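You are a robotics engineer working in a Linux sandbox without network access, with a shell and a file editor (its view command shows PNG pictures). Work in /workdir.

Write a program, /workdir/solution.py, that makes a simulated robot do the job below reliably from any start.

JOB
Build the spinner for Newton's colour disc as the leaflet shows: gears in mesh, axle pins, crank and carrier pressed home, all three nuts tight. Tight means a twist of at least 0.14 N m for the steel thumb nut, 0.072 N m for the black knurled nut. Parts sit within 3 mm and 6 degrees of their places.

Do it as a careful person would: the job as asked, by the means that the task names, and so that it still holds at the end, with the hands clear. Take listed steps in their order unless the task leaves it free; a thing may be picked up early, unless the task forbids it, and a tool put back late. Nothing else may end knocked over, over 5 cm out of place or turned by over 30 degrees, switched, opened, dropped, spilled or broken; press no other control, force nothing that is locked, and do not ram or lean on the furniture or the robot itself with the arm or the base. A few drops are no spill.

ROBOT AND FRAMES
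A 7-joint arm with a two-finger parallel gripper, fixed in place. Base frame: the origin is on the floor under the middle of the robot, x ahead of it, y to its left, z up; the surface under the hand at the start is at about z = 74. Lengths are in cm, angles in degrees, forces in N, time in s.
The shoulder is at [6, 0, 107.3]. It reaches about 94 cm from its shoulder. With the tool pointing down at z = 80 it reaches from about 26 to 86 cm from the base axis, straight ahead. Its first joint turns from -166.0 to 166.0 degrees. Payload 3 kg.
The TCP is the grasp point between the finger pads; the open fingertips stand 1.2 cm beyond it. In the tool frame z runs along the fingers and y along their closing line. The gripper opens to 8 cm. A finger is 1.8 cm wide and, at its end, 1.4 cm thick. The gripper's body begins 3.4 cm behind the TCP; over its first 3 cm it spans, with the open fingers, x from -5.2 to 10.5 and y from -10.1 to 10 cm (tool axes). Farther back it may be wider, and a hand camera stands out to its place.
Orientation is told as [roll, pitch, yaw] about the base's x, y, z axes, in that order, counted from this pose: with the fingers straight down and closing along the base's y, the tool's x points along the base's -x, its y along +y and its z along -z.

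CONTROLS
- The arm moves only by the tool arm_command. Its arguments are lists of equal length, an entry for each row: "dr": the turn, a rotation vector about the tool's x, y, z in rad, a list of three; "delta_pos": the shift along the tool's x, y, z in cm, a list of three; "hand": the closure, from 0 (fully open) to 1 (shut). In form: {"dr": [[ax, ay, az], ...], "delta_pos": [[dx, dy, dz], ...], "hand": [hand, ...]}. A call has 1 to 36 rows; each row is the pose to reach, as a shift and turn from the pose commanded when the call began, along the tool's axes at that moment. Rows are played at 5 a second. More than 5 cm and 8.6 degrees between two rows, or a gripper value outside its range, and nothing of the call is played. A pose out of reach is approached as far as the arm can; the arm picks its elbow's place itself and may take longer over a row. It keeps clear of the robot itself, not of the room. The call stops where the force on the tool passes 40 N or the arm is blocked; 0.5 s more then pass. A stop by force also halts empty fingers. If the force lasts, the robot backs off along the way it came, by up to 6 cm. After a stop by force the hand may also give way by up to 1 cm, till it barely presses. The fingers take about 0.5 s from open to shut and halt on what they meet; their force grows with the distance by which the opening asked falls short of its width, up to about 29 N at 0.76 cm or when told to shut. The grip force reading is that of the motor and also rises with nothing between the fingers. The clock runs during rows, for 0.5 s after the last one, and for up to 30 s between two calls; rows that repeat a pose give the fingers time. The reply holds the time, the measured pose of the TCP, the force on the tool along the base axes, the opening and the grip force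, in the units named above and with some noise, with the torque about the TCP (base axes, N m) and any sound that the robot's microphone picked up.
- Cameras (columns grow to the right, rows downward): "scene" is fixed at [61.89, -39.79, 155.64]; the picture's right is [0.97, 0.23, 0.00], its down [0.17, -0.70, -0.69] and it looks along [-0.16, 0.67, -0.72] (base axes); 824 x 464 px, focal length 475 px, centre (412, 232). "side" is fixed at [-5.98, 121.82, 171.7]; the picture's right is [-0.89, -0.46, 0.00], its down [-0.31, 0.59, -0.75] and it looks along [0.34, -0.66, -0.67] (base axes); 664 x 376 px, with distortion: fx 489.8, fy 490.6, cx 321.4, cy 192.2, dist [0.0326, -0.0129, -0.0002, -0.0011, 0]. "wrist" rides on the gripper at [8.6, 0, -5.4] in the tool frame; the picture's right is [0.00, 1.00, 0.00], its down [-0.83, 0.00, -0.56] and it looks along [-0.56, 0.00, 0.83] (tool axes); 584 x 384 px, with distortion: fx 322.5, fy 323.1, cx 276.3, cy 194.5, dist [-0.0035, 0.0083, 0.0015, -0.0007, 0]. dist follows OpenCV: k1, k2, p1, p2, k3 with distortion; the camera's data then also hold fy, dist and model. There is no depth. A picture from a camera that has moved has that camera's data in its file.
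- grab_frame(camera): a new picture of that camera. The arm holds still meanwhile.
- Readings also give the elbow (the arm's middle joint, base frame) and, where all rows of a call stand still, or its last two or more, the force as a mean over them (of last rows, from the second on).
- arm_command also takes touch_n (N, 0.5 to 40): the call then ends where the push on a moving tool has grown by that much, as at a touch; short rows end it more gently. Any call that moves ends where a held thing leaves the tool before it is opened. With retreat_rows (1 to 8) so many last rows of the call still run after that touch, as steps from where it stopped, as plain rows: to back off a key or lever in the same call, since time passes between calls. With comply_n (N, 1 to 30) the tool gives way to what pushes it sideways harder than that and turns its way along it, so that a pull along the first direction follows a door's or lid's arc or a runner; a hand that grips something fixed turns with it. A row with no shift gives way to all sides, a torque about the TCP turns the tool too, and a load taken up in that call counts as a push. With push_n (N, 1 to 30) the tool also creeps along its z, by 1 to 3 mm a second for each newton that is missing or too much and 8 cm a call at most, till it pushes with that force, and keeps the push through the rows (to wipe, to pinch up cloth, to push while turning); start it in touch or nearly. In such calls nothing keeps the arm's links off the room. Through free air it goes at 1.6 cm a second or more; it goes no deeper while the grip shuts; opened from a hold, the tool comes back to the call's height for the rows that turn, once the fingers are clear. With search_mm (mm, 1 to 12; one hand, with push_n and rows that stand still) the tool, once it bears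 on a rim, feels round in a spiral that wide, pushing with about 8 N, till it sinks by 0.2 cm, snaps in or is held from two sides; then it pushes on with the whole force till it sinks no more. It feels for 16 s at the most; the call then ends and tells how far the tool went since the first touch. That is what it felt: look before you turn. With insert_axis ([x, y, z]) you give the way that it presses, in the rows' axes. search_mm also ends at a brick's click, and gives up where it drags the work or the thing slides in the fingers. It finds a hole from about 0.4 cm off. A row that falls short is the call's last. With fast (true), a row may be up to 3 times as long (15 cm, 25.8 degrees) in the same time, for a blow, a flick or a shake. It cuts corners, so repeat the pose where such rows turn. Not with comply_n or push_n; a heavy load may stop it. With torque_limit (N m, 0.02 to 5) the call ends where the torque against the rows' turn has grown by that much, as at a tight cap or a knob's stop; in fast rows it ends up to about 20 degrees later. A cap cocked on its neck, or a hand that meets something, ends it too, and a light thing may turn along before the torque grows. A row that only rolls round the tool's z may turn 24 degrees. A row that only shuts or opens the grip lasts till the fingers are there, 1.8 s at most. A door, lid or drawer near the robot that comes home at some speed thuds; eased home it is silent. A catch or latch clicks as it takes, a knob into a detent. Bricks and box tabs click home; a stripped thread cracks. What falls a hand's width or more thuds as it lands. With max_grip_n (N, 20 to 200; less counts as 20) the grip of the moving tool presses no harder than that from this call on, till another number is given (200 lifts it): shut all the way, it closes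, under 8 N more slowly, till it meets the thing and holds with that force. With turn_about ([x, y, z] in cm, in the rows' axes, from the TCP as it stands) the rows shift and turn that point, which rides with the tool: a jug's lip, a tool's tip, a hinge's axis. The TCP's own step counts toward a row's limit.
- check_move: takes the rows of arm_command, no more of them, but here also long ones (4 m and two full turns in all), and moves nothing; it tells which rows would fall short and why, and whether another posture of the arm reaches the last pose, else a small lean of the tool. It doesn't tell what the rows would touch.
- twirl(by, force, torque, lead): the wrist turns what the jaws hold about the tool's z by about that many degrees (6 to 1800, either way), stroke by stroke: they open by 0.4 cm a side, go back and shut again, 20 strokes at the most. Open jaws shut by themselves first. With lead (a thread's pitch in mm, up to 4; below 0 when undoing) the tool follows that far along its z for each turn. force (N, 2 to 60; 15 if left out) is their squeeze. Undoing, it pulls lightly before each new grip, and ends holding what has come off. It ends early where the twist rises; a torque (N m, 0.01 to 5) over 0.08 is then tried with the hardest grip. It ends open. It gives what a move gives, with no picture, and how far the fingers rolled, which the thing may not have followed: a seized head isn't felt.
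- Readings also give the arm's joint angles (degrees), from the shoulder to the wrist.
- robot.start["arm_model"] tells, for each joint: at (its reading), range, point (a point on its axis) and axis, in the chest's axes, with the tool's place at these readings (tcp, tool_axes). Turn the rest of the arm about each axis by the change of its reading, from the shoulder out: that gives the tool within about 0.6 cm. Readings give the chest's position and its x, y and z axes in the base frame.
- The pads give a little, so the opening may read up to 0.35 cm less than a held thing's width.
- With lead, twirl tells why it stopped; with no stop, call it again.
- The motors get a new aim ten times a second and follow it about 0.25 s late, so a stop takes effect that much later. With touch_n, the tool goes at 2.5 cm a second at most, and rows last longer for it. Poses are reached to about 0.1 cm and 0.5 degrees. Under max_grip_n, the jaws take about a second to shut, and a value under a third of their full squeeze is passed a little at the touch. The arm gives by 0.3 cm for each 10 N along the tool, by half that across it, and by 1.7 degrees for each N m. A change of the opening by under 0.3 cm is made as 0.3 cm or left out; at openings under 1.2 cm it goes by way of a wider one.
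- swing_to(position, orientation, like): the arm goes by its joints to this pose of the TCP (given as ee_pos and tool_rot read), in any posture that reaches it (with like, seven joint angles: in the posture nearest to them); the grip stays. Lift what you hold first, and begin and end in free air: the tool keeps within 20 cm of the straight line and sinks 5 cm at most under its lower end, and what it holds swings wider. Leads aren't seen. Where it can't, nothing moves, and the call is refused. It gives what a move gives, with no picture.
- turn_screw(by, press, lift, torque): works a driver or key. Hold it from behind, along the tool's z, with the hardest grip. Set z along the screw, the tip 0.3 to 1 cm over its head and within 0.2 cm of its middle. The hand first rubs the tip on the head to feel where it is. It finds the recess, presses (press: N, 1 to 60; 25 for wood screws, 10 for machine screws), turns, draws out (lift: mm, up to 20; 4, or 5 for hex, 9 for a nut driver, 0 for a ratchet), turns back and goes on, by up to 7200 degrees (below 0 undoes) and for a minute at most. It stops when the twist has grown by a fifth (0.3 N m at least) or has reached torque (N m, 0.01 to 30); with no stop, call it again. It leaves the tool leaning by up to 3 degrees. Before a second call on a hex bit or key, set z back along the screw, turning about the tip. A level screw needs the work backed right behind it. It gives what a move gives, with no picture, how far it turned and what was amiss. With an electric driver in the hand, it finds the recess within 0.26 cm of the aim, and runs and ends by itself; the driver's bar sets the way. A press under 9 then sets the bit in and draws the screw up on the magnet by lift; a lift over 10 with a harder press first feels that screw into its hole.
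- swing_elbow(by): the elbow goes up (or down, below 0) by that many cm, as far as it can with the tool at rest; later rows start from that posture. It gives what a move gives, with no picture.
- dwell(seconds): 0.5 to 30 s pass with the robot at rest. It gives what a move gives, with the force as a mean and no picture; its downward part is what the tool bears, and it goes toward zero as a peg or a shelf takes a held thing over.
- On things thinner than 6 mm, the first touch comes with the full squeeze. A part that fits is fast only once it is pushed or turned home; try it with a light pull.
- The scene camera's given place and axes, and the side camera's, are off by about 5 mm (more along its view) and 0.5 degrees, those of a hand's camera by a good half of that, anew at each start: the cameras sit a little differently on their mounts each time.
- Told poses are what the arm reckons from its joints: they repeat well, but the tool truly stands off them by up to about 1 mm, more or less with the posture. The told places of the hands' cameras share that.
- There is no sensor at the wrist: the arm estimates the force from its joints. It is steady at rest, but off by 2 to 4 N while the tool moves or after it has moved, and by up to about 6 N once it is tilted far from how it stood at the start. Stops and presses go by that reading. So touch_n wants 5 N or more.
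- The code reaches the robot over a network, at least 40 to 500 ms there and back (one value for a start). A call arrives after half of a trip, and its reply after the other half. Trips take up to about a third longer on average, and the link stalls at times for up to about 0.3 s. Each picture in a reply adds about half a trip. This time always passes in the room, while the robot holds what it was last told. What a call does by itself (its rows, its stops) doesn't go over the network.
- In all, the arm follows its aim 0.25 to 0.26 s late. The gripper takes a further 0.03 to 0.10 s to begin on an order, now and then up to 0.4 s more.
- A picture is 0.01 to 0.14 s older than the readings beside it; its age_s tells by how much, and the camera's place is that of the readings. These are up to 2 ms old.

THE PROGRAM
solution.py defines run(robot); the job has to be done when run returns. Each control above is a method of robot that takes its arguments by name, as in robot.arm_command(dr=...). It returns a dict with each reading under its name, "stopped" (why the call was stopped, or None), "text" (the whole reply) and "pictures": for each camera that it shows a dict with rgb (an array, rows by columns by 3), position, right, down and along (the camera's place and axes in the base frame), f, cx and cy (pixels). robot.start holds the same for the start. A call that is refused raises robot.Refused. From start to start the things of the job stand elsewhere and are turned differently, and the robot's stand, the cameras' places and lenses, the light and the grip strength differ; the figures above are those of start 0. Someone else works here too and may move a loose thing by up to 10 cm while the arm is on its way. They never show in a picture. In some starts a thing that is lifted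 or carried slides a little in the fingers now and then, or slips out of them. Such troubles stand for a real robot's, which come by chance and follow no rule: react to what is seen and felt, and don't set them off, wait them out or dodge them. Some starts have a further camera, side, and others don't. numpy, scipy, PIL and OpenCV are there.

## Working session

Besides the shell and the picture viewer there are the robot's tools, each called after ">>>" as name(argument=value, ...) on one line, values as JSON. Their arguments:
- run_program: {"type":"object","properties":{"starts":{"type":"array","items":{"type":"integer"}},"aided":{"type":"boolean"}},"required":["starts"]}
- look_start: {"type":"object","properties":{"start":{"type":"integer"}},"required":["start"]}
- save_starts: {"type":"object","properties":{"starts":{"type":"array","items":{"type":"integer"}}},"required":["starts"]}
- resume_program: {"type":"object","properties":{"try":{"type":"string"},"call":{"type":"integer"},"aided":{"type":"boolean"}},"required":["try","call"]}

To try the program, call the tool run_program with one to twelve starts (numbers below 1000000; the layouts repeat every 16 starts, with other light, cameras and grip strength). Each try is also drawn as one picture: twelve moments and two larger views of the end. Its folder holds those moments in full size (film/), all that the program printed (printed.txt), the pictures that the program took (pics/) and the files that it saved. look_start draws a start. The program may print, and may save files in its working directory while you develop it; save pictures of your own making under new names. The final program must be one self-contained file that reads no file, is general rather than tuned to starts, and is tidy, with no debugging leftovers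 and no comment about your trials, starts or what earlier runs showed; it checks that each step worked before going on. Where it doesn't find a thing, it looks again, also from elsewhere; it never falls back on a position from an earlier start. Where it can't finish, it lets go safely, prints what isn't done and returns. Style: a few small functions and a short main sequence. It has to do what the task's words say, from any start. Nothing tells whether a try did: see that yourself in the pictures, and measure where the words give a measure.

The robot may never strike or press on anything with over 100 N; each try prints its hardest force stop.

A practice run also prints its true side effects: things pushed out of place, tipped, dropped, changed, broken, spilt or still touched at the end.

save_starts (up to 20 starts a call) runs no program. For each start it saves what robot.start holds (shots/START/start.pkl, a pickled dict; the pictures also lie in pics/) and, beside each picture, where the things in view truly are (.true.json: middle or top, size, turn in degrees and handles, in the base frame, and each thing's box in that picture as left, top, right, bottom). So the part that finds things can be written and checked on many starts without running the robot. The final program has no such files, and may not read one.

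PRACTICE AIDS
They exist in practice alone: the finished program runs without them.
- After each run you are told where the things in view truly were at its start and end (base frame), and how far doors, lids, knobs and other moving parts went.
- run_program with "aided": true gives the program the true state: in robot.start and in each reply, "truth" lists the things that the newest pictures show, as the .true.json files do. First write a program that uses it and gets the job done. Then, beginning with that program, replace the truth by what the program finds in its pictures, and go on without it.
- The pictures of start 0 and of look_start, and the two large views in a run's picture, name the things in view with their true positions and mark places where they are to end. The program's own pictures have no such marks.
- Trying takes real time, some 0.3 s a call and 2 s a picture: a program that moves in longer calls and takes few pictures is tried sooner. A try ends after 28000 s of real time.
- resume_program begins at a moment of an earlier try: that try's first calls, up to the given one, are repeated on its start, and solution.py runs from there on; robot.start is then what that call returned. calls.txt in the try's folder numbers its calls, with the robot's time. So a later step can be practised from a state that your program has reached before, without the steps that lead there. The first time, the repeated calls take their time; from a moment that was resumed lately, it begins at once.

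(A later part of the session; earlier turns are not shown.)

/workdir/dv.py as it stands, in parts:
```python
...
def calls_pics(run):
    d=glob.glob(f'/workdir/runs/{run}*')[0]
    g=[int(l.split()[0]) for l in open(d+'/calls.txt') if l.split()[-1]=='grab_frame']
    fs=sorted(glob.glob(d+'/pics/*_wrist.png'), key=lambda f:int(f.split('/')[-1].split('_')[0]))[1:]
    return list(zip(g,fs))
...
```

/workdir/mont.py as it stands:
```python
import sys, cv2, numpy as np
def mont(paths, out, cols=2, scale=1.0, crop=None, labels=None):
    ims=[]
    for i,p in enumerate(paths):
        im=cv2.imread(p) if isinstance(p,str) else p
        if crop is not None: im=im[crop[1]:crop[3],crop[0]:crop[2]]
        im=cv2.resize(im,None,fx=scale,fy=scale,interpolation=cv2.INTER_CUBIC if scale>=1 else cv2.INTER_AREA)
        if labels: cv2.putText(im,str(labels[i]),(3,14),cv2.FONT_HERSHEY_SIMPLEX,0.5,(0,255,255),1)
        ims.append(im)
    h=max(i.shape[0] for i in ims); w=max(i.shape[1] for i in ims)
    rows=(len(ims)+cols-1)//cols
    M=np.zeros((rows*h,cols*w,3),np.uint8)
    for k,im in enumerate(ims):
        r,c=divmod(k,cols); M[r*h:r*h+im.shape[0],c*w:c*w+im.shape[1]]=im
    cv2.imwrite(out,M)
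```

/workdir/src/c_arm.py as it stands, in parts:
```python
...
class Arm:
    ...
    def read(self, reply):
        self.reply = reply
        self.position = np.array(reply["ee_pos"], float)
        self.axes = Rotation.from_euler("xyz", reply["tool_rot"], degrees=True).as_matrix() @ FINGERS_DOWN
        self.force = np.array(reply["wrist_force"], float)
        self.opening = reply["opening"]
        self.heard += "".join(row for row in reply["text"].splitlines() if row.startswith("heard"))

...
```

```bash
cd /workdir && cp -r src src_v5 && for s in 49 50 56 57 59 60 61 63; do echo "--- $s"; grep -n "MISHAP\|NOT DONE\|END\|crack\|held \|crank \[\|turned \[\|loaded" runs/020_start$s/log.txt | sed 's/  */ /g; s/stops so far: [0-9]*, the hardest at [0-9]* N//' | cut -c1-190 | head -16; done
```

```text
--- 49
28: search [-0.2 -2.1 -0.3] #40 t=87.0 went: [-0.18, -0.05, -1.16] | stop 4: it sank and bears again, or is held from two sides [meas]
107: search [-0.3 -1.4 -0.8] #204 t=337.7 went: [-0.22, -0.08, -1.45] |  | stop 4: it sank and bears again, or is held from two sides [meas]
119: search [-0.7 -0.5 -0.6] #223 t=378.2 went: [-0.07, -0.04, -0.01] |  | stop 4: it sank and bears again, or is held from two sides [meas]
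143: search [-0.9 -1.8 -2.2] #270 t=457.2 went: [-0.03, -0.11, -0.71] |  | stop 4: it sank and bears again, or is held from two sides [meas]
147: search [-0.7 -2.1 -1.6] #274 t=470.3 went: [-0.08, -0.01, -0.26] |  | stop 4: it sank and bears again, or is held from two sides [meas]
153: MISHAP the bridge is not home [56.78 40.92 91.93] 8.0 #281 t=481.0 
167: search [ 0. -1.6 -0.9] #310 t=540.1 went: [-0.07, -0.19, -0.52] |  | stop 4: it sank and bears again, or is held from two sides [meas]
180: search [-1.3 -1.2 0.1] #336 t=590.2 went: [0.0, -0.05, -0.47] |  | stop 4: it sank and bears again, or is held from two sides [meas]
193: search [-1.3 -1.5 0.1] #360 t=630.5 went: [-0.01, 0.0, -0.01] |  | stop 4: it sank and bears again, or is held from two sides [meas]
209: search [-0.9 -2. 0. ] #390 t=835.6 went: [0.0, 0.0, -0.01] |  | stop 4: it sank and bears again, or is held from two sides [meas]
285: loaded [ 0.37 0.19 -0.18] [-2.4 -3.7 -0.1] [0.35, -0.38, -0.08] #656 t=1417.2  | stop 18: the torque grew by the amount asked [meas]
286: held [False, True, False, True] [-5.7 -5. 2.4] 
287: loaded [ 0.41 0.08 -1.21] [ -7.3 -11.6 28.7] [-0.2, 0.3, -0.11] #670 t=1442.3 
288: held [True, True, True, True] [-2. -2.5 0.9] 
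292: crank [ 0.05 -0.05 46. ] 0.85
293: turned [ 2.5 -4.1 -2.1] #685 t=1467.8 
--- 50
126: search [ 1.5 -0.4 1.4] #257 t=676.4 went: [-0.03, 0.01, -1.34] | stop 4: it sank and bears again, or is held from two sides [meas]
128: search [ 1.3 -0.6 1.6] #259 t=685.8 went: [0.01, -0.01, -0.01] | stop 4: it sank and bears again, or is held from two sides [meas]
140: search [ 0.1 -1.6 2.8] #280 t=724.7 went: [-0.02, -0.05, 0.0] | stop 4: it sank and bears again, or is held from two sides [meas]
152: search [-0.8 -0.8 0.3] #303 t=769.5 went: [-0.1, 0.05, -0.3] | stop 4: it sank and bears again, or is held from two sides [meas]
164: search [-1.6 -3.5 4.8] #324 t=816.1 went: [-0.15, 0.01, -0.4] | stop 4: it sank and bears again, or is held from two sides [meas]
177: search [-0.1 0.6 2.2] #349 t=865.4 went: [-0.17, -0.07, -0.45] | stop 4: it sank and bears again, or is held from two sides [meas]
204: search [ 1.7 -0.6 1.4] #406 t=1110.4 went: [-0.14, -0.08, -0.81] | stop 4: it sank and bears again, or is held from two sides [meas]
267: loaded [ 0.25 0.13 -0.15] [-5.7 -8.7 30.9] [-0.12, 0.21, -0.08] #653 t=1652.2 
268: held [True, True, True, True] [-1.2 -6.3 4.1] 
272: crank [-0.05 0. 38. ] 0.68
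273: turned [ 1.3 -0.7 -0.4] #670 t=1679.9 
275: crank [-0.05 -0.1 4. ] 0.6
276: turned [ 0.6 -1.2 0.3] #681 t=1699.0 
278: crank [-0.05 -0.1 0. ] 0.61
282:END [] #703 t=1740.2 
--- 56
40: search [-1.4 1.2 2.5] #79 t=270.9 went: [0.01, -0.03, -0.6] | stop 4: it sank and bears again, or is held from two sides [meas]
120: search [ 0.2 -1.4 2.2] #247 t=523.0 went: [-0.04, -0.02, -5.22] | stop 4: it sank and bears again, or is held from two sides [meas]
132: search [-0.9 -0.3 2.2] #266 t=556.4 went: [-0.07, -0.01, -5.24] | stop 4: it sank and bears again, or is held from two sides [meas]
156: search [ 0.1 -0.2 0.5] #309 t=628.0 went: [-0.28, -0.14, -2.0] | stop 4: it sank and bears again, or is held from two sides [meas]
171: search [-1.5 -1.5 1.7] #342 t=691.5 went: [-0.18, -0.18, -0.34] | stop 4: it sank and bears again, or is held from two sides [meas]
184: search [-1.8 -1.3 1.7] #369 t=741.0 went: [-0.06, 0.02, -0.37] | stop 4: it sank and bears again, or is held from two sides [meas]
268: loaded [ 0.25 0.18 -0.05] [-9. -7.7 29.9] [-0.21, 0.02, -0.06] #636 t=1428.4 
269: held [True, True, True, True] [-2.7 -1.1 2.7] 
273: crank [ 0.05 0.05 40. ] 0.86
274: turned [-0.4 -2. 1.4] #652 t=1451.8 
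276: crank [-0.05 -0.1 -2. ] 0.84
279: MISHAP the arm did not reach its pose [ 35.01 72.9 104.07] 8.01 #667 t=1480.2 out of reach, approached as far as the arm can: row 6 (row 6: the arm is stretched; short by 3.0 cm and 0.0
280: MISHAP the arm did not reach its pose [ 34.87 72.44 106.16] 8.01 #670 t=1483.4 out of reach, approached as far as the arm can: row 1 (row 1: joint 3 at its end (1 is at the shoulder); s
281: MISHAP the arm did not reach its pose [ 34.74 72.05 107.5 ] 8.01 #673 t=1486.3 out of reach, approached as far as the arm can: row 1 (row 1: the arm is stretched; short by 1.7 cm and 0.
282: MISHAP the arm did not reach its pose [ 34.59 71.71 109.04] 8.01 #676 t=1489.6 out of reach, approached as far as the arm can: row 1 (row 1: joint 3 at its end (1 is at the shoulder); s
283: MISHAP the arm did not reach its pose [ 34.47 71.36 109.74] 8.01 #679 t=1492.2 out of reach, approached as far as the arm can: row 1 (row 1: joint 3 at its end (1 is at the shoulder); s
--- 57
51: search [ 1.7 1.1 -0.2] #89 t=225.3 went: [-0.06, 0.0, -1.11] |  | stop 4: it sank and bears again, or is held from two sides [meas]
117: search [0.6 0.3 0.1] #225 t=453.3 went: [0.0, -0.07, -1.47] |  | stop 4: it sank and bears again, or is held from two sides [meas]
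129: search [-0.1 0.6 1.4] #246 t=499.0 went: [-0.02, 0.0, -5.2] |  | stop 4: it sank and bears again, or is held from two sides [meas]
151: search [0.8 1.3 0.6] #290 t=581.1 went: [-0.18, 0.19, -0.55] |  | stop 4: it sank and bears again, or is held from two sides [meas]
167: search [0.4 0.8 1. ] #330 t=666.7 went: [0.04, 0.06, -0.4] |  | stop 4: it sank and bears again, or is held from two sides [meas]
194: search [0.3 0.5 0.3] #387 t=908.4 went: [-0.01, 0.0, -0.83] |  | stop 4: it sank and bears again, or is held from two sides [meas]
254: loaded [ 0.46 0.21 -0.71] [-2.8 -2.9 1.2] [0.07, 0.04, -0.1] #615 t=1426.5  | stop 10: the force on the tool passed its limit at 40 N (the readings are from after the stop) [meas]
255: held [True, True, True, True] [-6.2 -3.9 3.6] 
259: crank [ -0.11 0. -142. ] 0.84
260: turned [2.5 0. 0. ] #634 t=1464.7 
262: crank [ 0. -0.05 -38. ] 0.68
263: turned [1.4 0.7 0. ] #643 t=1487.4 
265: crank [ 0.05 -0.16 16. ] 0.58
266: turned [ 0.4 3. -0.4] #653 t=1505.5 
270:END [] #671 t=1541.8 
--- 59
137: search [-1.5 0.6 -0.3] #281 t=719.1 went: [-0.08, -0.18, -6.63] | stop 4: it sank and bears again, or is held from two sides [meas]
149: search [-1. 1.2 0.7] #300 t=752.7 went: [-0.01, -0.01, -1.4] | stop 4: it sank and bears again, or is held from two sides [meas]
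151: search [-2.6 -0.3 -0.6] #302 t=764.1 went: [-0.04, -0.03, -0.01] | stop 4: it sank and bears again, or is held from two sides [meas]
173: search [0.6 1.8 0.3] #347 t=853.5 went: [-0.12, -0.3, -0.61] | stop 4: it sank and bears again, or is held from two sides [meas]
186: search [-1.6 -0.1 0. ] #374 t=913.7 went: [0.06, 0.06, -0.6] | stop 4: it sank and bears again, or is held from two sides [meas]
191: MISHAP the bush is not home [67.2 40.38 92.17] 7.97 #383 t=926.5 
195: search [-2.4 -1. 1.9] #391 t=950.4 went: [-0.15, -0.17, -0.16] | stop 4: it sank and bears again, or is held from two sides [meas]
208: search [-1. -0.1 -0.1] #420 t=997.3 went: [-0.22, -0.12, -0.79] | stop 4: it sank and bears again, or is held from two sides [meas]
224: search [-0.3 2.3 -0.6] #446 t=1198.0 went: [-0.06, -0.06, -0.74] | stop 4: it sank and bears again, or is held from two sides [meas]
273: search [-1.3 0.7 -0.3] #544 t=1518.9 went: [0.04, -0.27, -0.62] | stop 4: it sank and bears again, or is held from two sides [meas]
285: loaded [ 0.34 0.2 -0.31] [-7.5 -1.3 29.5] [-0.11, 0.05, 0.05] #672 t=1717.1 
286: held [True, True, True, True] [-4.8 -1.2 1.4] 
290: crank [ 0.05 -0.11 40. ] 0.82
291: turned [-0.4 2. 0.2] #688 t=1747.0 
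293: crank [ 0.11 -0.05 2. ] 0.76
294:END [] #695 t=1761.0 
--- 60
35: search [1.6 1.2 2.7] #84 t=344.1 went: [0.15, -0.48, -1.82] | stop 4: it sank and bears again, or is held from two sides [meas]
122: search [ 1.6 1.5 -0.6] #252 t=631.6 went: [-0.08, 0.24, -1.72] | stop 4: it sank and bears again, or is held from two sides [meas]
134: search [ 0.2 -0.4 0.1] #275 t=674.4 went: [0.04, 0.08, -0.05] | stop 4: it sank and bears again, or is held from two sides [meas]
146: search [ 1.2 -1.2 0.2] #292 t=706.9 went: [0.01, -0.13, -6.57] | stop 4: it sank and bears again, or is held from two sides [meas]
157: MISHAP the part could not be lifted: stopped in row 4: the held thing left the tool; the commanded pose is now the measured one [40.52 69.27 80.01] 0.0 #314 t=747.9 stop 4: the held thi
175: search [0.7 1. 0.3] #353 t=862.4 went: [0.16, 0.12, -0.63] | stop 4: it sank and bears again, or is held from two sides [meas]
187: search [1.6 1.8 1.3] #375 t=906.2 went: [-0.05, -0.17, -0.44] | stop 4: it sank and bears again, or is held from two sides [meas]
200: search [-0.5 -0.3 1.9] #403 t=965.1 went: [0.19, -0.07, -0.61] | stop 4: it sank and bears again, or is held from two sides [meas]
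227: search [ 3. -0.3 3.5] #453 t=1198.3 went: [0.04, -0.19, -0.82] | stop 4: it sank and bears again, or is held from two sides [meas]
292: MISHAP the part does not enter [58.78 50.28 89.47] 2.38 #578 t=1594.9 
319: loaded [ 0.32 0.31 -0.16] [-2. -2.8 28.8] [-0.35, 0.55, 0.06] #722 t=1828.9 
320: held [True, True, True, True] [-6.2 -2.2 5.7] 
324: crank [ -0.05 0. -124. ] 0.83
325: turned [5.3 0.9 1.4] #738 t=1865.2 
327: crank [ 0.05 -0.16 -26. ] 0.63
328: turned [ 1.1 -0.7 1.8] #747 t=1883.6 
--- 61
114: search [-0.3 -0.6 -1.8] #217 t=388.2 went: [-0.05, -0.01, -5.21] | stop 4: it sank and bears again, or is held from two sides [meas]
139: search [-0.5 0.1 -1.9] #276 t=485.1 went: [-0.11, -0.04, -0.31] | stop 4: it sank and bears again, or is held from two sides [meas]
151: search [-2.1 -1. 1.8] #300 t=530.1 went: [-0.22, -0.05, -0.57] | stop 4: it sank and bears again, or is held from two sides [meas]
164: search [-2.5 -2.4 1.6] #328 t=579.4 went: [0.0, 0.09, -0.47] | stop 4: it sank and bears again, or is held from two sides [meas]
177: search [-0.4 -2.2 1.3] #350 t=612.9 went: [-0.19, -0.06, -0.83] | stop 4: it sank and bears again, or is held from two sides [meas]
255: MISHAP the nut has left its stud [56.33 36.04 88.02] 0.0 #510 t=1158.7 
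294:NOT DONE the black nut was not found
301:END [] #654 t=1656.1 
--- 63
125: search [0.6 0.6 2.8] #237 t=528.0 went: [0.01, -0.03, -5.22] | stop 4: it sank and bears again, or is held from two sides [meas]
137: search [2.2 0.5 2.4] #259 t=565.5 went: [-0.07, -0.03, -1.32] | stop 4: it sank and bears again, or is held from two sides [meas]
139: search [0.9 0.2 0.7] #261 t=573.7 went: [0.07, -0.06, -5.24] | stop 4: it sank and bears again, or is held from two sides [meas]
164: search [0.2 1.6 0.8] #321 t=689.0 went: [0.03, -0.25, -0.34] | stop 4: it sank and bears again, or is held from two sides [meas]
177: search [0.5 1.9 1.6] #346 t=743.7 went: [0.04, -0.11, -0.49] | stop 4: it sank and bears again, or is held from two sides [meas]
204: search [1.5 2.1 1.5] #398 t=987.0 went: [-0.04, -0.06, -0.76] | stop 4: it sank and bears again, or is held from two sides [meas]
220: search [-0.9 -2.4 4.4] #428 t=1199.5 went: [0.1, 0.28, 0.01] | stop 4: it sank and bears again, or is held from two sides [meas]
249:NOT DONE the base was not found again
256:END [] #505 t=1336.3 
```

View /workdir/runs/020_start50/film.png

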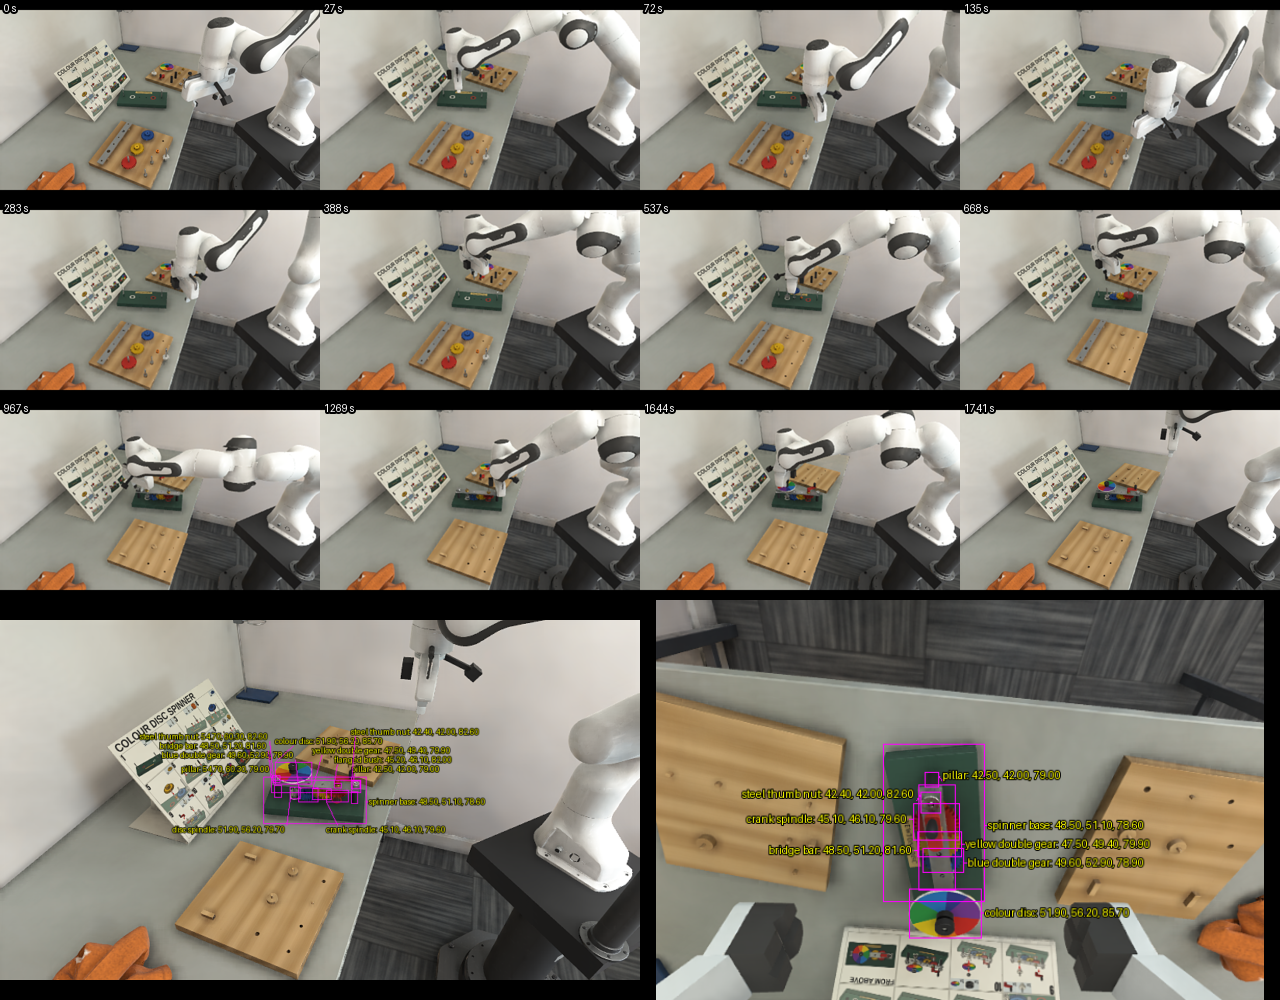

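```bash
cd /workdir && c() { sed 's/  */ /g; s/stops so far: [0-9]*, the hardest at [0-9]* N//; s/it sank and bears again, or is held from two sides/sank/; s/\[ /[/g; s/ \]/]/g' | cut -c1-220; }; sed -n 236,272p runs/020_start61/log.txt | c; echo; sed -n 226,256p runs/020_start63/log.txt | c
```

```text
 black nut seen [0.02 -0.08 0.] 0.85 yaw 44
 grip 2.52 [-2.9 -0.8 0.4] hold([0.01 0.1],1.66,-90.0)
 carry 15 [82 82 81 82 82 82 82 82 82 84 86 89 90 91 94]
 in hand [-0. 0.09] rise -0.01 turn 0.00 score 0.56 open 2.52
 base [0.02 -0.01 0.14] 0.72 of 0.18
 SEEK base [61.47 39.68 213.58] [1.23 1.17 1.97] 0.38 0.32
 SEEK base [62.88 39.18 230.75] [2.65 0.66 19.14] 0.31 0.21
 SEEK base [60.82 38.89 211.85] [0.59 0.37 0.24] 0.4 0.51
 carry 10 [110 107 104 101 98 95 92 90 91 94]
 in hand [-0. 0.06] rise 0.04 turn 0.00 score 0.58 open 2.52
 base [-0.54 -0.36 -0.16] 0.69 of 0.17
 SEEK base [60.16 38.46 211.68] [-0.66 -0.43 -0.17] 0.4 0.6
 carry 8 [110 107 104 101 98 95 92 94]
 in hand [0. 0.06] rise 0.01 turn 0.00 score 0.56 open 2.52
 base [0.09 0.08 0.03] 0.70 of 0.17
 SEEK base [61.1 39.06 211.84] [0.94 0.6 0.16] 0.38 0.41
 SEEK base [62.9 39.2 230.62] [2.74 0.74 18.94] 0.31 0.21
 SEEK base [61.45 39.28 211.79] [1.29 0.82 0.11] 0.4 0.51
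 lower [0. 0.1 0.81] [-1.3 -1.2 0.6] #504 t=1152.6 stop 8: touch
 MISHAP the nut has left its stud [56.33 36.04 88.02] 0.0 #510 t=1158.7 
== black nut #513 t=1162.2
 SEARCH black nut [56.33 36.04] 90 74.0 [56.64 46.22 307.5] 0.37
 SEARCH black nut [42.51 26.14] 90 74.0 [34.78 30.72 315.] 0.63
 examine [31.83 33.66 222.] | 0: +0.00 0.14 | 90: +0.00 0.23 TRUE 
 SEARCH black nut [42.51 26.14] 90 74.0 [37.32 28.18 315.] 0.56
 examine [39.38 27.07 135.] | 0: +0.00 0.12 | 90: +0.00 0.22 TRUE 
 SEARCH black nut [40.85 43.06] 90 74.0 [27.82 39.8 322.5] 0.37
 SEARCH black nut [57.99 19.12] 90 74.0 [51.48 13.32 142.5] 0.45
 examine [53.31 16.79 46.5] | 0: +0.00 0.11 | 90: +0.00 0.19 TRUE 
 SEARCH black nut [57.99 19.12] 90 74.0 [47.92 16.58 135.] 0.44
 examine [51.66 16.57 0.] | 0: +0.00 0.14 | 90: +0.00 0.13 TRUE 
 SEARCH black nut [54.67 52.96] 90 74.0 [43.37 49.91 142.5] 0.28
 SEARCH black nut [71.81 29.02] 90 74.0 [60.62 29.63 300.] 0.34
 SEARCH black nut [70.15 45.94] 90 74.0 [70.56 36.78 120.] 0.37
 base [0.62 0.36 -0.1] 0.25 of 0.16
 seated [-0. -0.07] rise 0.94 score 0.04
 SEARCH black nut [56.33 36.04] 90 74.0 [46.56 30.95 210.] 0.27

== carrier #436 t=1211.4
 nut board [0. -0.05 -0.] 1.00 of 0.32
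 carrier seen [0.01 0.05 -0.01] 0.88 yaw 48
 grip 0.55 [1.1 1.2 0.3] hold([0.02 0.04],3.57,-105.0)
 carry 10 [84 84 84 82 82 84 87 90 91 94]
 in hand [0. 0.02] rise -0.23 turn 0.00 score 0.31 open 0.55
 base [0.03 0.08 0.25] 0.98 of 0.38
 lower [-0.01 -0.05 -0.09] [2.4 2.1 0.] #452 t=1240.8 stop 10: touch
 press 15 [0.06 0. -0.12] [1.5 0.5 14.2] #453 t=1243.1 
 press 25 [0.14 0.09 -0.26] [0. -1.4 23.9] #454 t=1245.3 heard: snap
 base [-0.01 -0.04 -0.01] 0.98 of 0.43
 seated [0. -0.05] rise 0.04 score 0.77
== colour disc #459 t=1251.3
 nut board [-0.07 0.08 -0.05] 0.91 of 0.43
 colour disc seen [0.07 0.04 -0.01] 0.82 yaw 43
 grip 2.3 [0.3 2.4 -0.7] hold([-0.04 0.04],2.64,-90.0)
 carry 15 [82 82 82 82 82 82 82 82 83 86 89 91 91 91 94]
 in hand [-0. 0.06] rise 0.00 turn 0.00 score 0.85 open 2.3
 base [-0.02 0.02 0.18] 0.60 of 0.13
 SEEK base [30.05 51.16 280.37] [-24.98 5.8 17.77] 0.21 0.16
 SEEK base [57.96 42.03 237.98] [2.94 -3.33 -24.62] 0.25 0.17
 SEEK base [47.87 58.45 247.34] [-7.16 13.09 -15.26] 0.3 0.15
TROUBLE the base was not found again
NOT DONE the base was not found again
 carry 22 [110 107 104 101 98 95 92 89 86 83 81 81 81 82 82 82 82 82 82 82 82 82]
 set down False [20.28 65.47 77.84] yaw 0 lean 0 of 0 2.3
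 lower [-0.02 0.09 0.01] [1.6 1.3 0.2] #485 t=1300.5 stop 11: touch
 gear board [0.08 0.02 0.] 0.89 of 0.50
 slid gear board [1.36 3.78] [1.31 3.77 -0.06] [0.3 -0.2 0.1] 2.34 #498 t=1322.7 
 SEEK gear board [31.68 69.33 306.54] [0.01 -0.06 -1.09] 0.64 1.0
END [] #505 t=1336.3 
```

```bash
cd /workdir && cat dv.py; ls runs/020_start61/pics | tail -48 | grep png | tr '\n' ' '; ls runs/020_start63/pics | tail -24 | grep png | tr '\n' ' '
```

```text
"""dev: loads the model + vision code"""
import json,glob,cv2,numpy as np,pickle
src=''.join(open(f'/workdir/src/{n}.py').read() for n in ('a_model','b_vision','c_arm','d_job'))
def LOG(*a): print(*a)
def TRUTH(*a): return ""
exec(compile(src,'sol','exec'),globals())
np.set_printoptions(precision=2,suppress=True,linewidth=200)
from mont import mont
def pic(png):
    c=json.load(open(png.replace('.png','.json'))); c['rgb']=cv2.imread(png)[:,:,::-1].copy(); return c
def P(run,n,cam='wrist'): return glob.glob(f'/workdir/runs/{run}*/pics/{int(n):03d}_{cam}.png')[0]
def state(run,call=None):
    fs=sorted(glob.glob(f'/workdir/runs/{run}*/state_*.pkl'))
    return pickle.load(open(fs[0] if call is None else [f for f in fs if int(f[-8:-4])==call][0],'rb'))
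def V(run,n,mount=None):
    return View(pic(P(run,n)),state(run)['arm']['mount'] if mount is None else mount)
def tcp_of(v):
    A=v.told_axes; C=np.array([[0,1,0],[-0.8315,0,-0.5556],[-0.5556,0,0.8315]]).T
    T=A@C.T; return v.told_origin-T@np.array([8.6,0,-5.4]),T
def draw(v,items,scale=2,gain=1.0):
    im=cv2.resize(np.clip(v.image[:,:,::-1]*gain,0,255).astype(np.uint8),None,fx=scale,fy=scale,interpolation=cv2.INTER_CUBIC)
    for pts,col in items:
        for u in v.pixels(pts):
            cv2.circle(im,(int(round((u[0]+.5)*scale-.5)),int(round((u[1]+.5)*scale-.5))),1,col,-1)
    return im
def PC(run, call):
    """the picture taken at the last grab_frame up to this call"""
    d=glob.glob(f'/workdir/runs/{run}*')[0]
    g=[int(l.split()[0]) for l in open(d+'/calls.txt') if l.split()[-1]=='grab_frame']
    fs=sorted(glob.glob(d+'/pics/*_wrist.png'), key=lambda f:int(f.split('/')[-1].split('_')[0]))[1:]
    return [f for c,f in zip(g,fs) if c<=call][-1]
def VC(run, call):
    return View(pic(PC(run,call)), state(run)['arm']['mount'])
def crop(im, c, h, scale):
    x,y=int(c[0]),int(c[1]); im=cv2.copyMakeBorder(im,h,h,h,h,cv2.BORDER_CONSTANT)
    return cv2.resize(im[y:y+2*h,x:x+2*h],None,fx=scale,fy=scale,interpolation=cv2.INTER_CUBIC)
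def wview(f, mount, opening):
    v=View(pic(f),mount); tcp,T=tcp_of(v)
    corners=[np.array(list(itertools.product(*finger.T))) for finger in hand_boxes(opening)[:2]]
    return v.behind([tcp+(p*[1,s,1])@T.T for p in corners for s in (-1,1)])
def calls_pics(run):
    d=glob.glob(f'/workdir/runs/{run}*')[0]
    g=[int(l.split()[0]) for l in open(d+'/calls.txt') if l.split()[-1]=='grab_frame']
    fs=sorted(glob.glob(d+'/pics/*_wrist.png'), key=lambda f:int(f.split('/')[-1].split('_')[0]))[1:]
    return list(zip(g,fs))
def shots_of(run,a,b,p,n=2,h=4.5,size=280):
    """crops of the nearest pictures of a point between two calls"""
    m=state(run)['arm']['mount']; out=[]
    for c,f in calls_pics(run):
        if a<=c<=b:
            v=wview(f,m,8.0); u=v.pixels([p])[0]
            if v.sees(u[None],25)[0]: out.append((np.linalg.norm(v.origin-p),c,v,u))
    ims=[]
    for d,c,v,u in sorted(out,key=lambda t:t[0])[:n]:
        r=int(h*322/d); im=crop(np.clip(v.image[:,:,::-1]*1.2,0,255).astype(np.uint8),u,r,size/2/r); cv2.putText(im,f'{run[-2:]} #{c}',(3,14),0,0.5,(255,255,255)); ims.append(cv2.resize(im,(size,size)))
    return ims
645_wrist.png 647_wrist.png 649_wrist.png 652_wrist.png 654_wrist.png 656_wrist.png 658_wrist.png 660_wrist.png 662_wrist.png 665_wrist.png 668_wrist.png 670_wrist.png 672_wrist.png 674_wrist.png 676_wrist.png 678_wrist.png 680_wrist.png 682_wrist.png 684_wrist.png 687_wrist.png 697_wrist.png 699_wrist.png 708_wrist.png 710_wrist.png 485_wrist.png 487_wrist.png 494_wrist.png 509_wrist.png 511_wrist.png 521_wrist.png 523_wrist.png 525_wrist.png 527_wrist.png 541_wrist.png 554_wrist.png 556_wrist.png 
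```

```bash
cd /workdir && cat mont.py; python3 - <<'E'
from dv import *
ims=[]
for run,a,b in (('020_start61',478,520),('020_start63',468,478)):
    cs=[(c,f) for c,f in calls_pics(run) if a<=c<=b]; print([c for c,f in cs])
    for c,f in ([cs[0],cs[1],cs[-2],cs[-1]] if '61' in run else cs[:2]):
        im=cv2.imread(f); cv2.putText(im,f'{run[-2:]} #{c}',(3,14),0,0.5,(255,255,255)); ims.append(im)
cv2.imwrite('v/m.png',np.vstack([np.hstack(ims[i:i+2]) for i in range(0,6,2)]))
E
```

```text
import sys, cv2, numpy as np
def mont(paths, out, cols=2, scale=1.0, crop=None, labels=None):
    ims=[]
    for i,p in enumerate(paths):
        im=cv2.imread(p) if isinstance(p,str) else p
        if crop is not None: im=im[crop[1]:crop[3],crop[0]:crop[2]]
        im=cv2.resize(im,None,fx=scale,fy=scale,interpolation=cv2.INTER_CUBIC if scale>=1 else cv2.INTER_AREA)
        if labels: cv2.putText(im,str(labels[i]),(3,14),cv2.FONT_HERSHEY_SIMPLEX,0.5,(0,255,255),1)
        ims.append(im)
    h=max(i.shape[0] for i in ims); w=max(i.shape[1] for i in ims)
    rows=(len(ims)+cols-1)//cols
    M=np.zeros((rows*h,cols*w,3),np.uint8)
    for k,im in enumerate(ims):
        r,c=divmod(k,cols); M[r*h:r*h+im.shape[0],c*w:c*w+im.shape[1]]=im
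    cv2.imwrite(out,M)
[479, 481, 483, 485, 487, 489, 491, 493, 495, 497, 516, 518, 520]
[471, 473, 475, 477]
```

View /workdir/v/m.png

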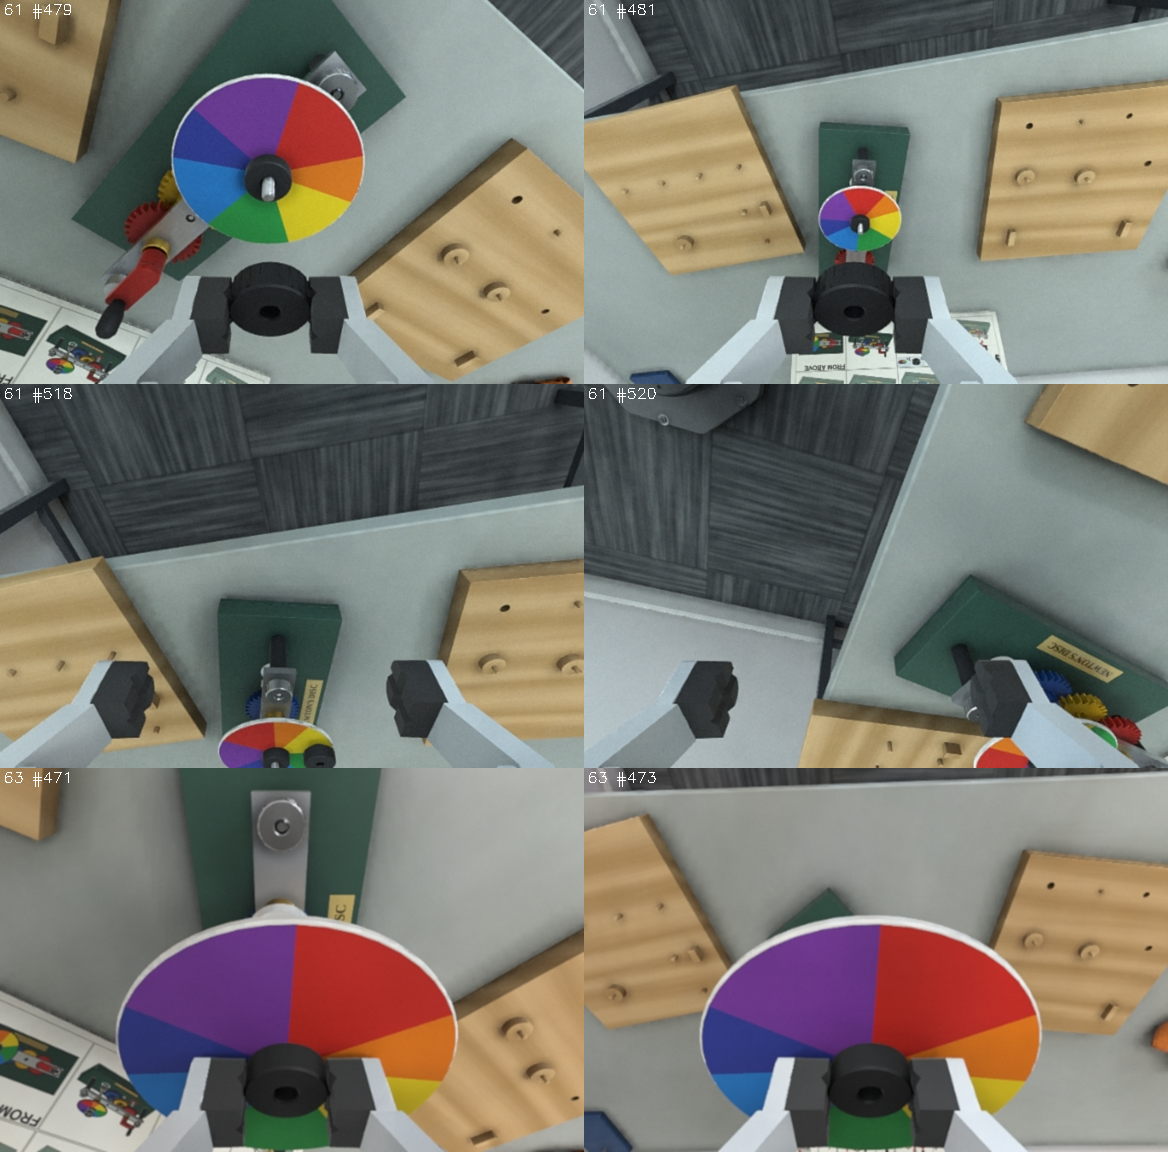

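```bash
cd /workdir && sh lg2.sh 020_start48 | cut -c1-170 | grep -v "^  (\|carry" | head -64
```

```text
16 disc spindle seen [-0.23 0.39 -14.06] 0.02 yaw 39
18 disc spindle seen [-0.23 -0.13 -8.76] 0.01 yaw 129
21 examine [26.87 42.42 15.] | 0: +0.00 0.60 | 100: +0.00 0.12 TRUE [26.9, 42.4, 78.7] tilt 0
31 LAYOUT 0 {0: 4, 4: 5, 7: 4, 10: 6, 14: 5}
32 == axle pin #44 t=123.6
37 DROPPED at [26.68 52.14 83.51] #51 t=134.4
39 == axle pin #55 t=138.6
41 examine [30.01 49.81 327.] | 0: +2.20 0.10 | 96: +2.20 0.50 TRUE [16.3, 59.9, 78.0] tilt 0 [29.6, 50.1, 76.8] tilt 96
42 scoop [-0.01 -0.01 2.84] 2.24 of 0.6 yaw 83 lean 0 #67 t=196.9
43 MISHAP the fingers missed their hold [30. 49.8 79.89] 2.24 #67 t=196.9
44 == axle pin #70 t=200.2
46 examine [30.08 49.81 327.] | 0: +2.20 0.09 | 96: +2.20 0.51 TRUE [16.3, 59.9, 78.0] tilt 0 [29.6, 50.1, 76.8] tilt 96
47 scoop [0.01 -0.03 3.] 2.24 of 0.6 yaw 83 lean 0 #85 t=262.7
48 MISHAP the fingers missed their hold [30.09 49.78 80.05] 2.24 #85 t=262.7
49 == axle pin #88 t=266.1
51 examine [30.08 49.81 327.] | 0: +2.20 0.09 | 96: +2.20 0.52 TRUE [16.3, 59.9, 78.0] tilt 0 [29.6, 50.1, 76.8] tilt 96
52 scoop [-0.01 -0.02 2.91] 2.24 of 0.6 yaw 83 lean 0 #99 t=324.2
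53 MISHAP the fingers missed their hold [30.07 49.79 79.96] 2.24 #99 t=324.2
54 == axle pin #102 t=327.6
56 examine [30.08 49.81 327.] | 0: +2.20 0.09 | 96: +2.20 0.50 TRUE [16.3, 59.9, 78.0] tilt 0 [29.6, 50.1, 76.8] tilt 96
93 scoop [-0.03 0.04 2.98] 2.15 of 0.6 yaw 83 lean 0 #235 t=1139.6
94 MISHAP the fingers missed their hold [30.05 49.85 80.03] 2.15 #235 t=1139.6
95 == axle pin #238 t=1143.0
97 examine [30.08 49.81 327.] | 0: +2.20 0.07 | 96: +2.20 0.51 TRUE [16.3, 59.9, 78.0] tilt 0 [29.6, 50.1, 76.8] tilt 96
134 scoop [-0.03 -0.03 2.91] 2.18 of 0.6 yaw 83 lean 0 #370 t=1927.5
135 MISHAP the fingers missed their hold [30.05 49.78 79.96] 2.18 #370 t=1927.5
136 == axle pin #373 t=1930.9
138 examine [30.08 49.81 327.] | 0: +2.20 0.09 | 96: +2.20 0.52 TRUE [16.3, 59.9, 78.0] tilt 0 [29.6, 50.1, 76.8] tilt 96
173 scoop [0.04 0.02 2.87] 2.18 of 0.6 yaw 83 lean 0 #498 t=2669.9
174 MISHAP the fingers missed their hold [30.12 49.83 79.92] 2.18 #498 t=2669.9
175 == axle pin #501 t=2673.2
177 examine [30.08 49.81 327.] | 0: +2.20 0.09 | 96: +2.20 0.51 TRUE [16.3, 59.9, 78.0] tilt 0 [29.6, 50.2, 76.8] tilt 96
213 TROUBLE the axle pin was not found
214 == only drop blue gear #629 t=3428.5
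220 DROPPED at [44.1 44.7 81.07] #638 t=3448.1
224 examine [42.87 45.47 0.] | 0: +0.00 0.48 | 180: +0.00 0.49 TRUE [42.9, 45.5, 74.9] tilt 0
225 scoop [-0.01 0.02 0.02] 5.84 of 6.0 yaw 39 lean 0 #656 t=3484.0
227 lay [56.92 36.63 78.22] 120.0 5.84
229 examine [56.79 36.51 0.] | 0: +2.70 0.40 | 180: +1.80 0.54 TRUE [56.9, 36.6, 77.6] tilt 0
230 scoop [-0.01 0.03 0.9] 5.87 of 6.0 yaw 100 lean 45 #673 t=3528.2
232 set down False [56.94 36.64 79.72] yaw -60 lean -45 of -60 5.87
234 examine [59.52 34.19 0.] | 0: +2.70 0.07 | 180: +0.45 0.16 TRUE [57.5, 36.1, 79.7] tilt 90
235 MISHAP the blue gear is not where it was laid [56.71 36.7 91.56] 7.95 #689 t=3556.6
255 TROUBLE the blue gear was not found
256 == only drop pillar #731 t=3628.8
261 DROPPED at [64.95 25.78 82.63] #742 t=3644.6
264 examine [65.22 23.5 0.] | 0: +0.00 0.80 | 90: +0.00 0.26 TRUE [65.3, 23.5, 76.3] tilt 0 [69.2, 11.6, 78.5] tilt 0
271 set down False [54.59 34.77 80.36] yaw 45 lean 0 of 0 1.49
273 == only drop bush #782 t=3719.4
278 DROPPED at [66.79 20.29 82.] #793 t=3735.3
281 examine [67.15 18.56 0.] | 0: +2.20 0.74 | 90: +2.20 0.30 | 54: +2.20 0.48 | 180: +2.20 0.64 TRUE [67.3, 18.5, 76.9] tilt 0 [75.6, 1.5, 76.9] tilt 0
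288 set down False [54.61 34.73 78.63] yaw 45 lean 0 of 0 1.78
289 lower [0.25 0.08 4.06] [-0.1 1.5 0.4] #826 t=3807.5 touch
290 == only drop crank #829 t=3810.9
295 DROPPED at [64.54 23.38 80.84] #839 t=3825.5
298 examine [66.44 22.48 324.] | 0: +0.00 0.72 | 21: +0.00 0.28 | 90: +0.00 0.19 | 90: +0.00 0.22 | 146: +0.00 0.36 TRUE
300 BUMP [0. 0.14 1.46] [0.1 1. 0.2] #855 t=3899.7 touch
301 MISHAP the hand met something on its way down [66.01 23.04 77.46] 2.97 #855 t=3899.7 touch
303 BUMP [0.05 0. 1.44] [0.2 1.2 1.4] #862 t=3910.3 touch
304 MISHAP the hand met something on its way down [65.87 23.02 77.44] 3.0 #862 t=3910.3 touch
306 BUMP [-0. 0.08 1.45] [0.4 0.9 -0.4] #869 t=3921.2 touch
307 MISHAP the hand met something on its way down [66. 22.96 77.45] 3.04 #869 t=3921.2 touch
314 set down True [73.61 18.54 78.65] yaw 107 lean 0 of 0 1.72
316 NOT DONE the axle pin was not found
```

```bash
cd /workdir && grep -B1 "SEEK" runs/019*/log.txt runs/020*/log.txt | grep -v "^--" | python3 -c "
import sys,re
L=sys.stdin.read().split('\n')
for a,b in zip(L,L[1:]):
    if 'SEEK' in b and 'slid' not in a and 'SEEK' not in a: print(re.sub(' +',' ',a[5:])[:90],'||',re.sub(' +',' ',b.split('SEEK')[1])[:80])
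"
```

```text
020_start49/log.txt- base [-0.04 -0.04 0.18] 0.79 of 0.16 ||  base [ 43.6 57.51 273.7 ] [-13.07 16.43 35.13] 0.31 0.24
020_start49/log.txt- base [-0.09 0.03 0.29] 0.76 of 0.15 ||  base [ 43.45 57.45 271.64] [-13.33 16.45 33.16] 0.31 0.22
020_start49/log.txt- base [-0.06 0.05 0.27] 0.76 of 0.15 ||  base [ 43.59 57.39 274.43] [-13.13 16.4 35.97] 0.31 0.25
020_start49/log.txt- base [-0.01 0.01 0.02] 0.73 of 0.17 ||  base [ 59. 41.55 256.96] [ 2.28 0.46 18.25] 0.31 0.24
020_start49/log.txt- base [-0.01 0.09 0.21] 0.78 of 0.17 ||  base [ 58.36 41.42 255.77] [ 1.63 0.42 17.23] 0.32 0.24
020_start49/log.txt- base [-0. 0.14 0.22] 0.77 of 0.17 ||  base [ 58.77 41.75 256.81] [ 2.04 0.78 18.31] 0.31 0.23
020_start56/log.txt- base [0. 0.04 0.1 ] 0.74 of 0.15 ||  base [ 44.4 59.67 269.92] [-8.45 12.18 43.3 ] 0.31 0.32
020_start56/log.txt- base [-0.05 -0.04 0.06] 0.79 of 0.16 ||  base [ 44.48 59.64 271.37] [-8.43 12.1 44.7 ] 0.3 0.32
020_start56/log.txt- base [-0.05 -0. -0.01] 0.67 of 0.13 ||  base [ 47.75 59.16 264.01] [-5.12 11.64 37.37] 0.3 0.31
020_start60/log.txt- base [ 0.01 -0.02 0.03] 0.70 of 0.15 ||  base [56.8 44.53 71.22] [-0.3 -0.72 -0.03] 0.38 0.75
020_start60/log.txt- base [0.29 0.69 0.06] 0.71 of 0.16 ||  base [56.82 44.49 71.19] [ 0.02 -0.04 -0.03] 0.39 0.74
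020_start60/log.txt- base [0.29 0.72 0.06] 0.75 of 0.16 ||  base [56.8 44.51 71.21] [-0.02 0.02 0.02] 0.41 0.75
020_start60/log.txt- base [0.28 0.73 0.07] 0.73 of 0.16 ||  base [56.82 44.5 71.2 ] [ 0.02 -0.01 -0.02] 0.44 0.75
020_start60/log.txt- base [0.31 0.73 0.07] 0.77 of 0.16 ||  base [56.77 44.54 71.22] [-0.04 0.04 0.03] 0.43 0.72
020_start60/log.txt- base [0.33 0.71 0.09] 0.74 of 0.16 ||  base [56.5 44.61 72.84] [-0.28 0.07 1.61] 0.43 0.45
020_start61/log.txt- base [ 0.02 -0.01 0.14] 0.72 of 0.18 ||  base [ 61.47 39.68 213.58] [1.23 1.17 1.97] 0.38 0.32
020_start61/log.txt- base [-0.54 -0.36 -0.16] 0.69 of 0.17 ||  base [ 60.16 38.46 211.68] [-0.66 -0.43 -0.17] 0.4 0.6
020_start61/log.txt- base [0.09 0.08 0.03] 0.70 of 0.17 ||  base [ 61.1 39.06 211.84] [0.94 0.6 0.16] 0.38 0.41
020_start63/log.txt- base [-0.02 0.02 0.18] 0.60 of 0.13 ||  base [ 30.05 51.16 280.37] [-24.98 5.8 17.77] 0.21 0.16
```

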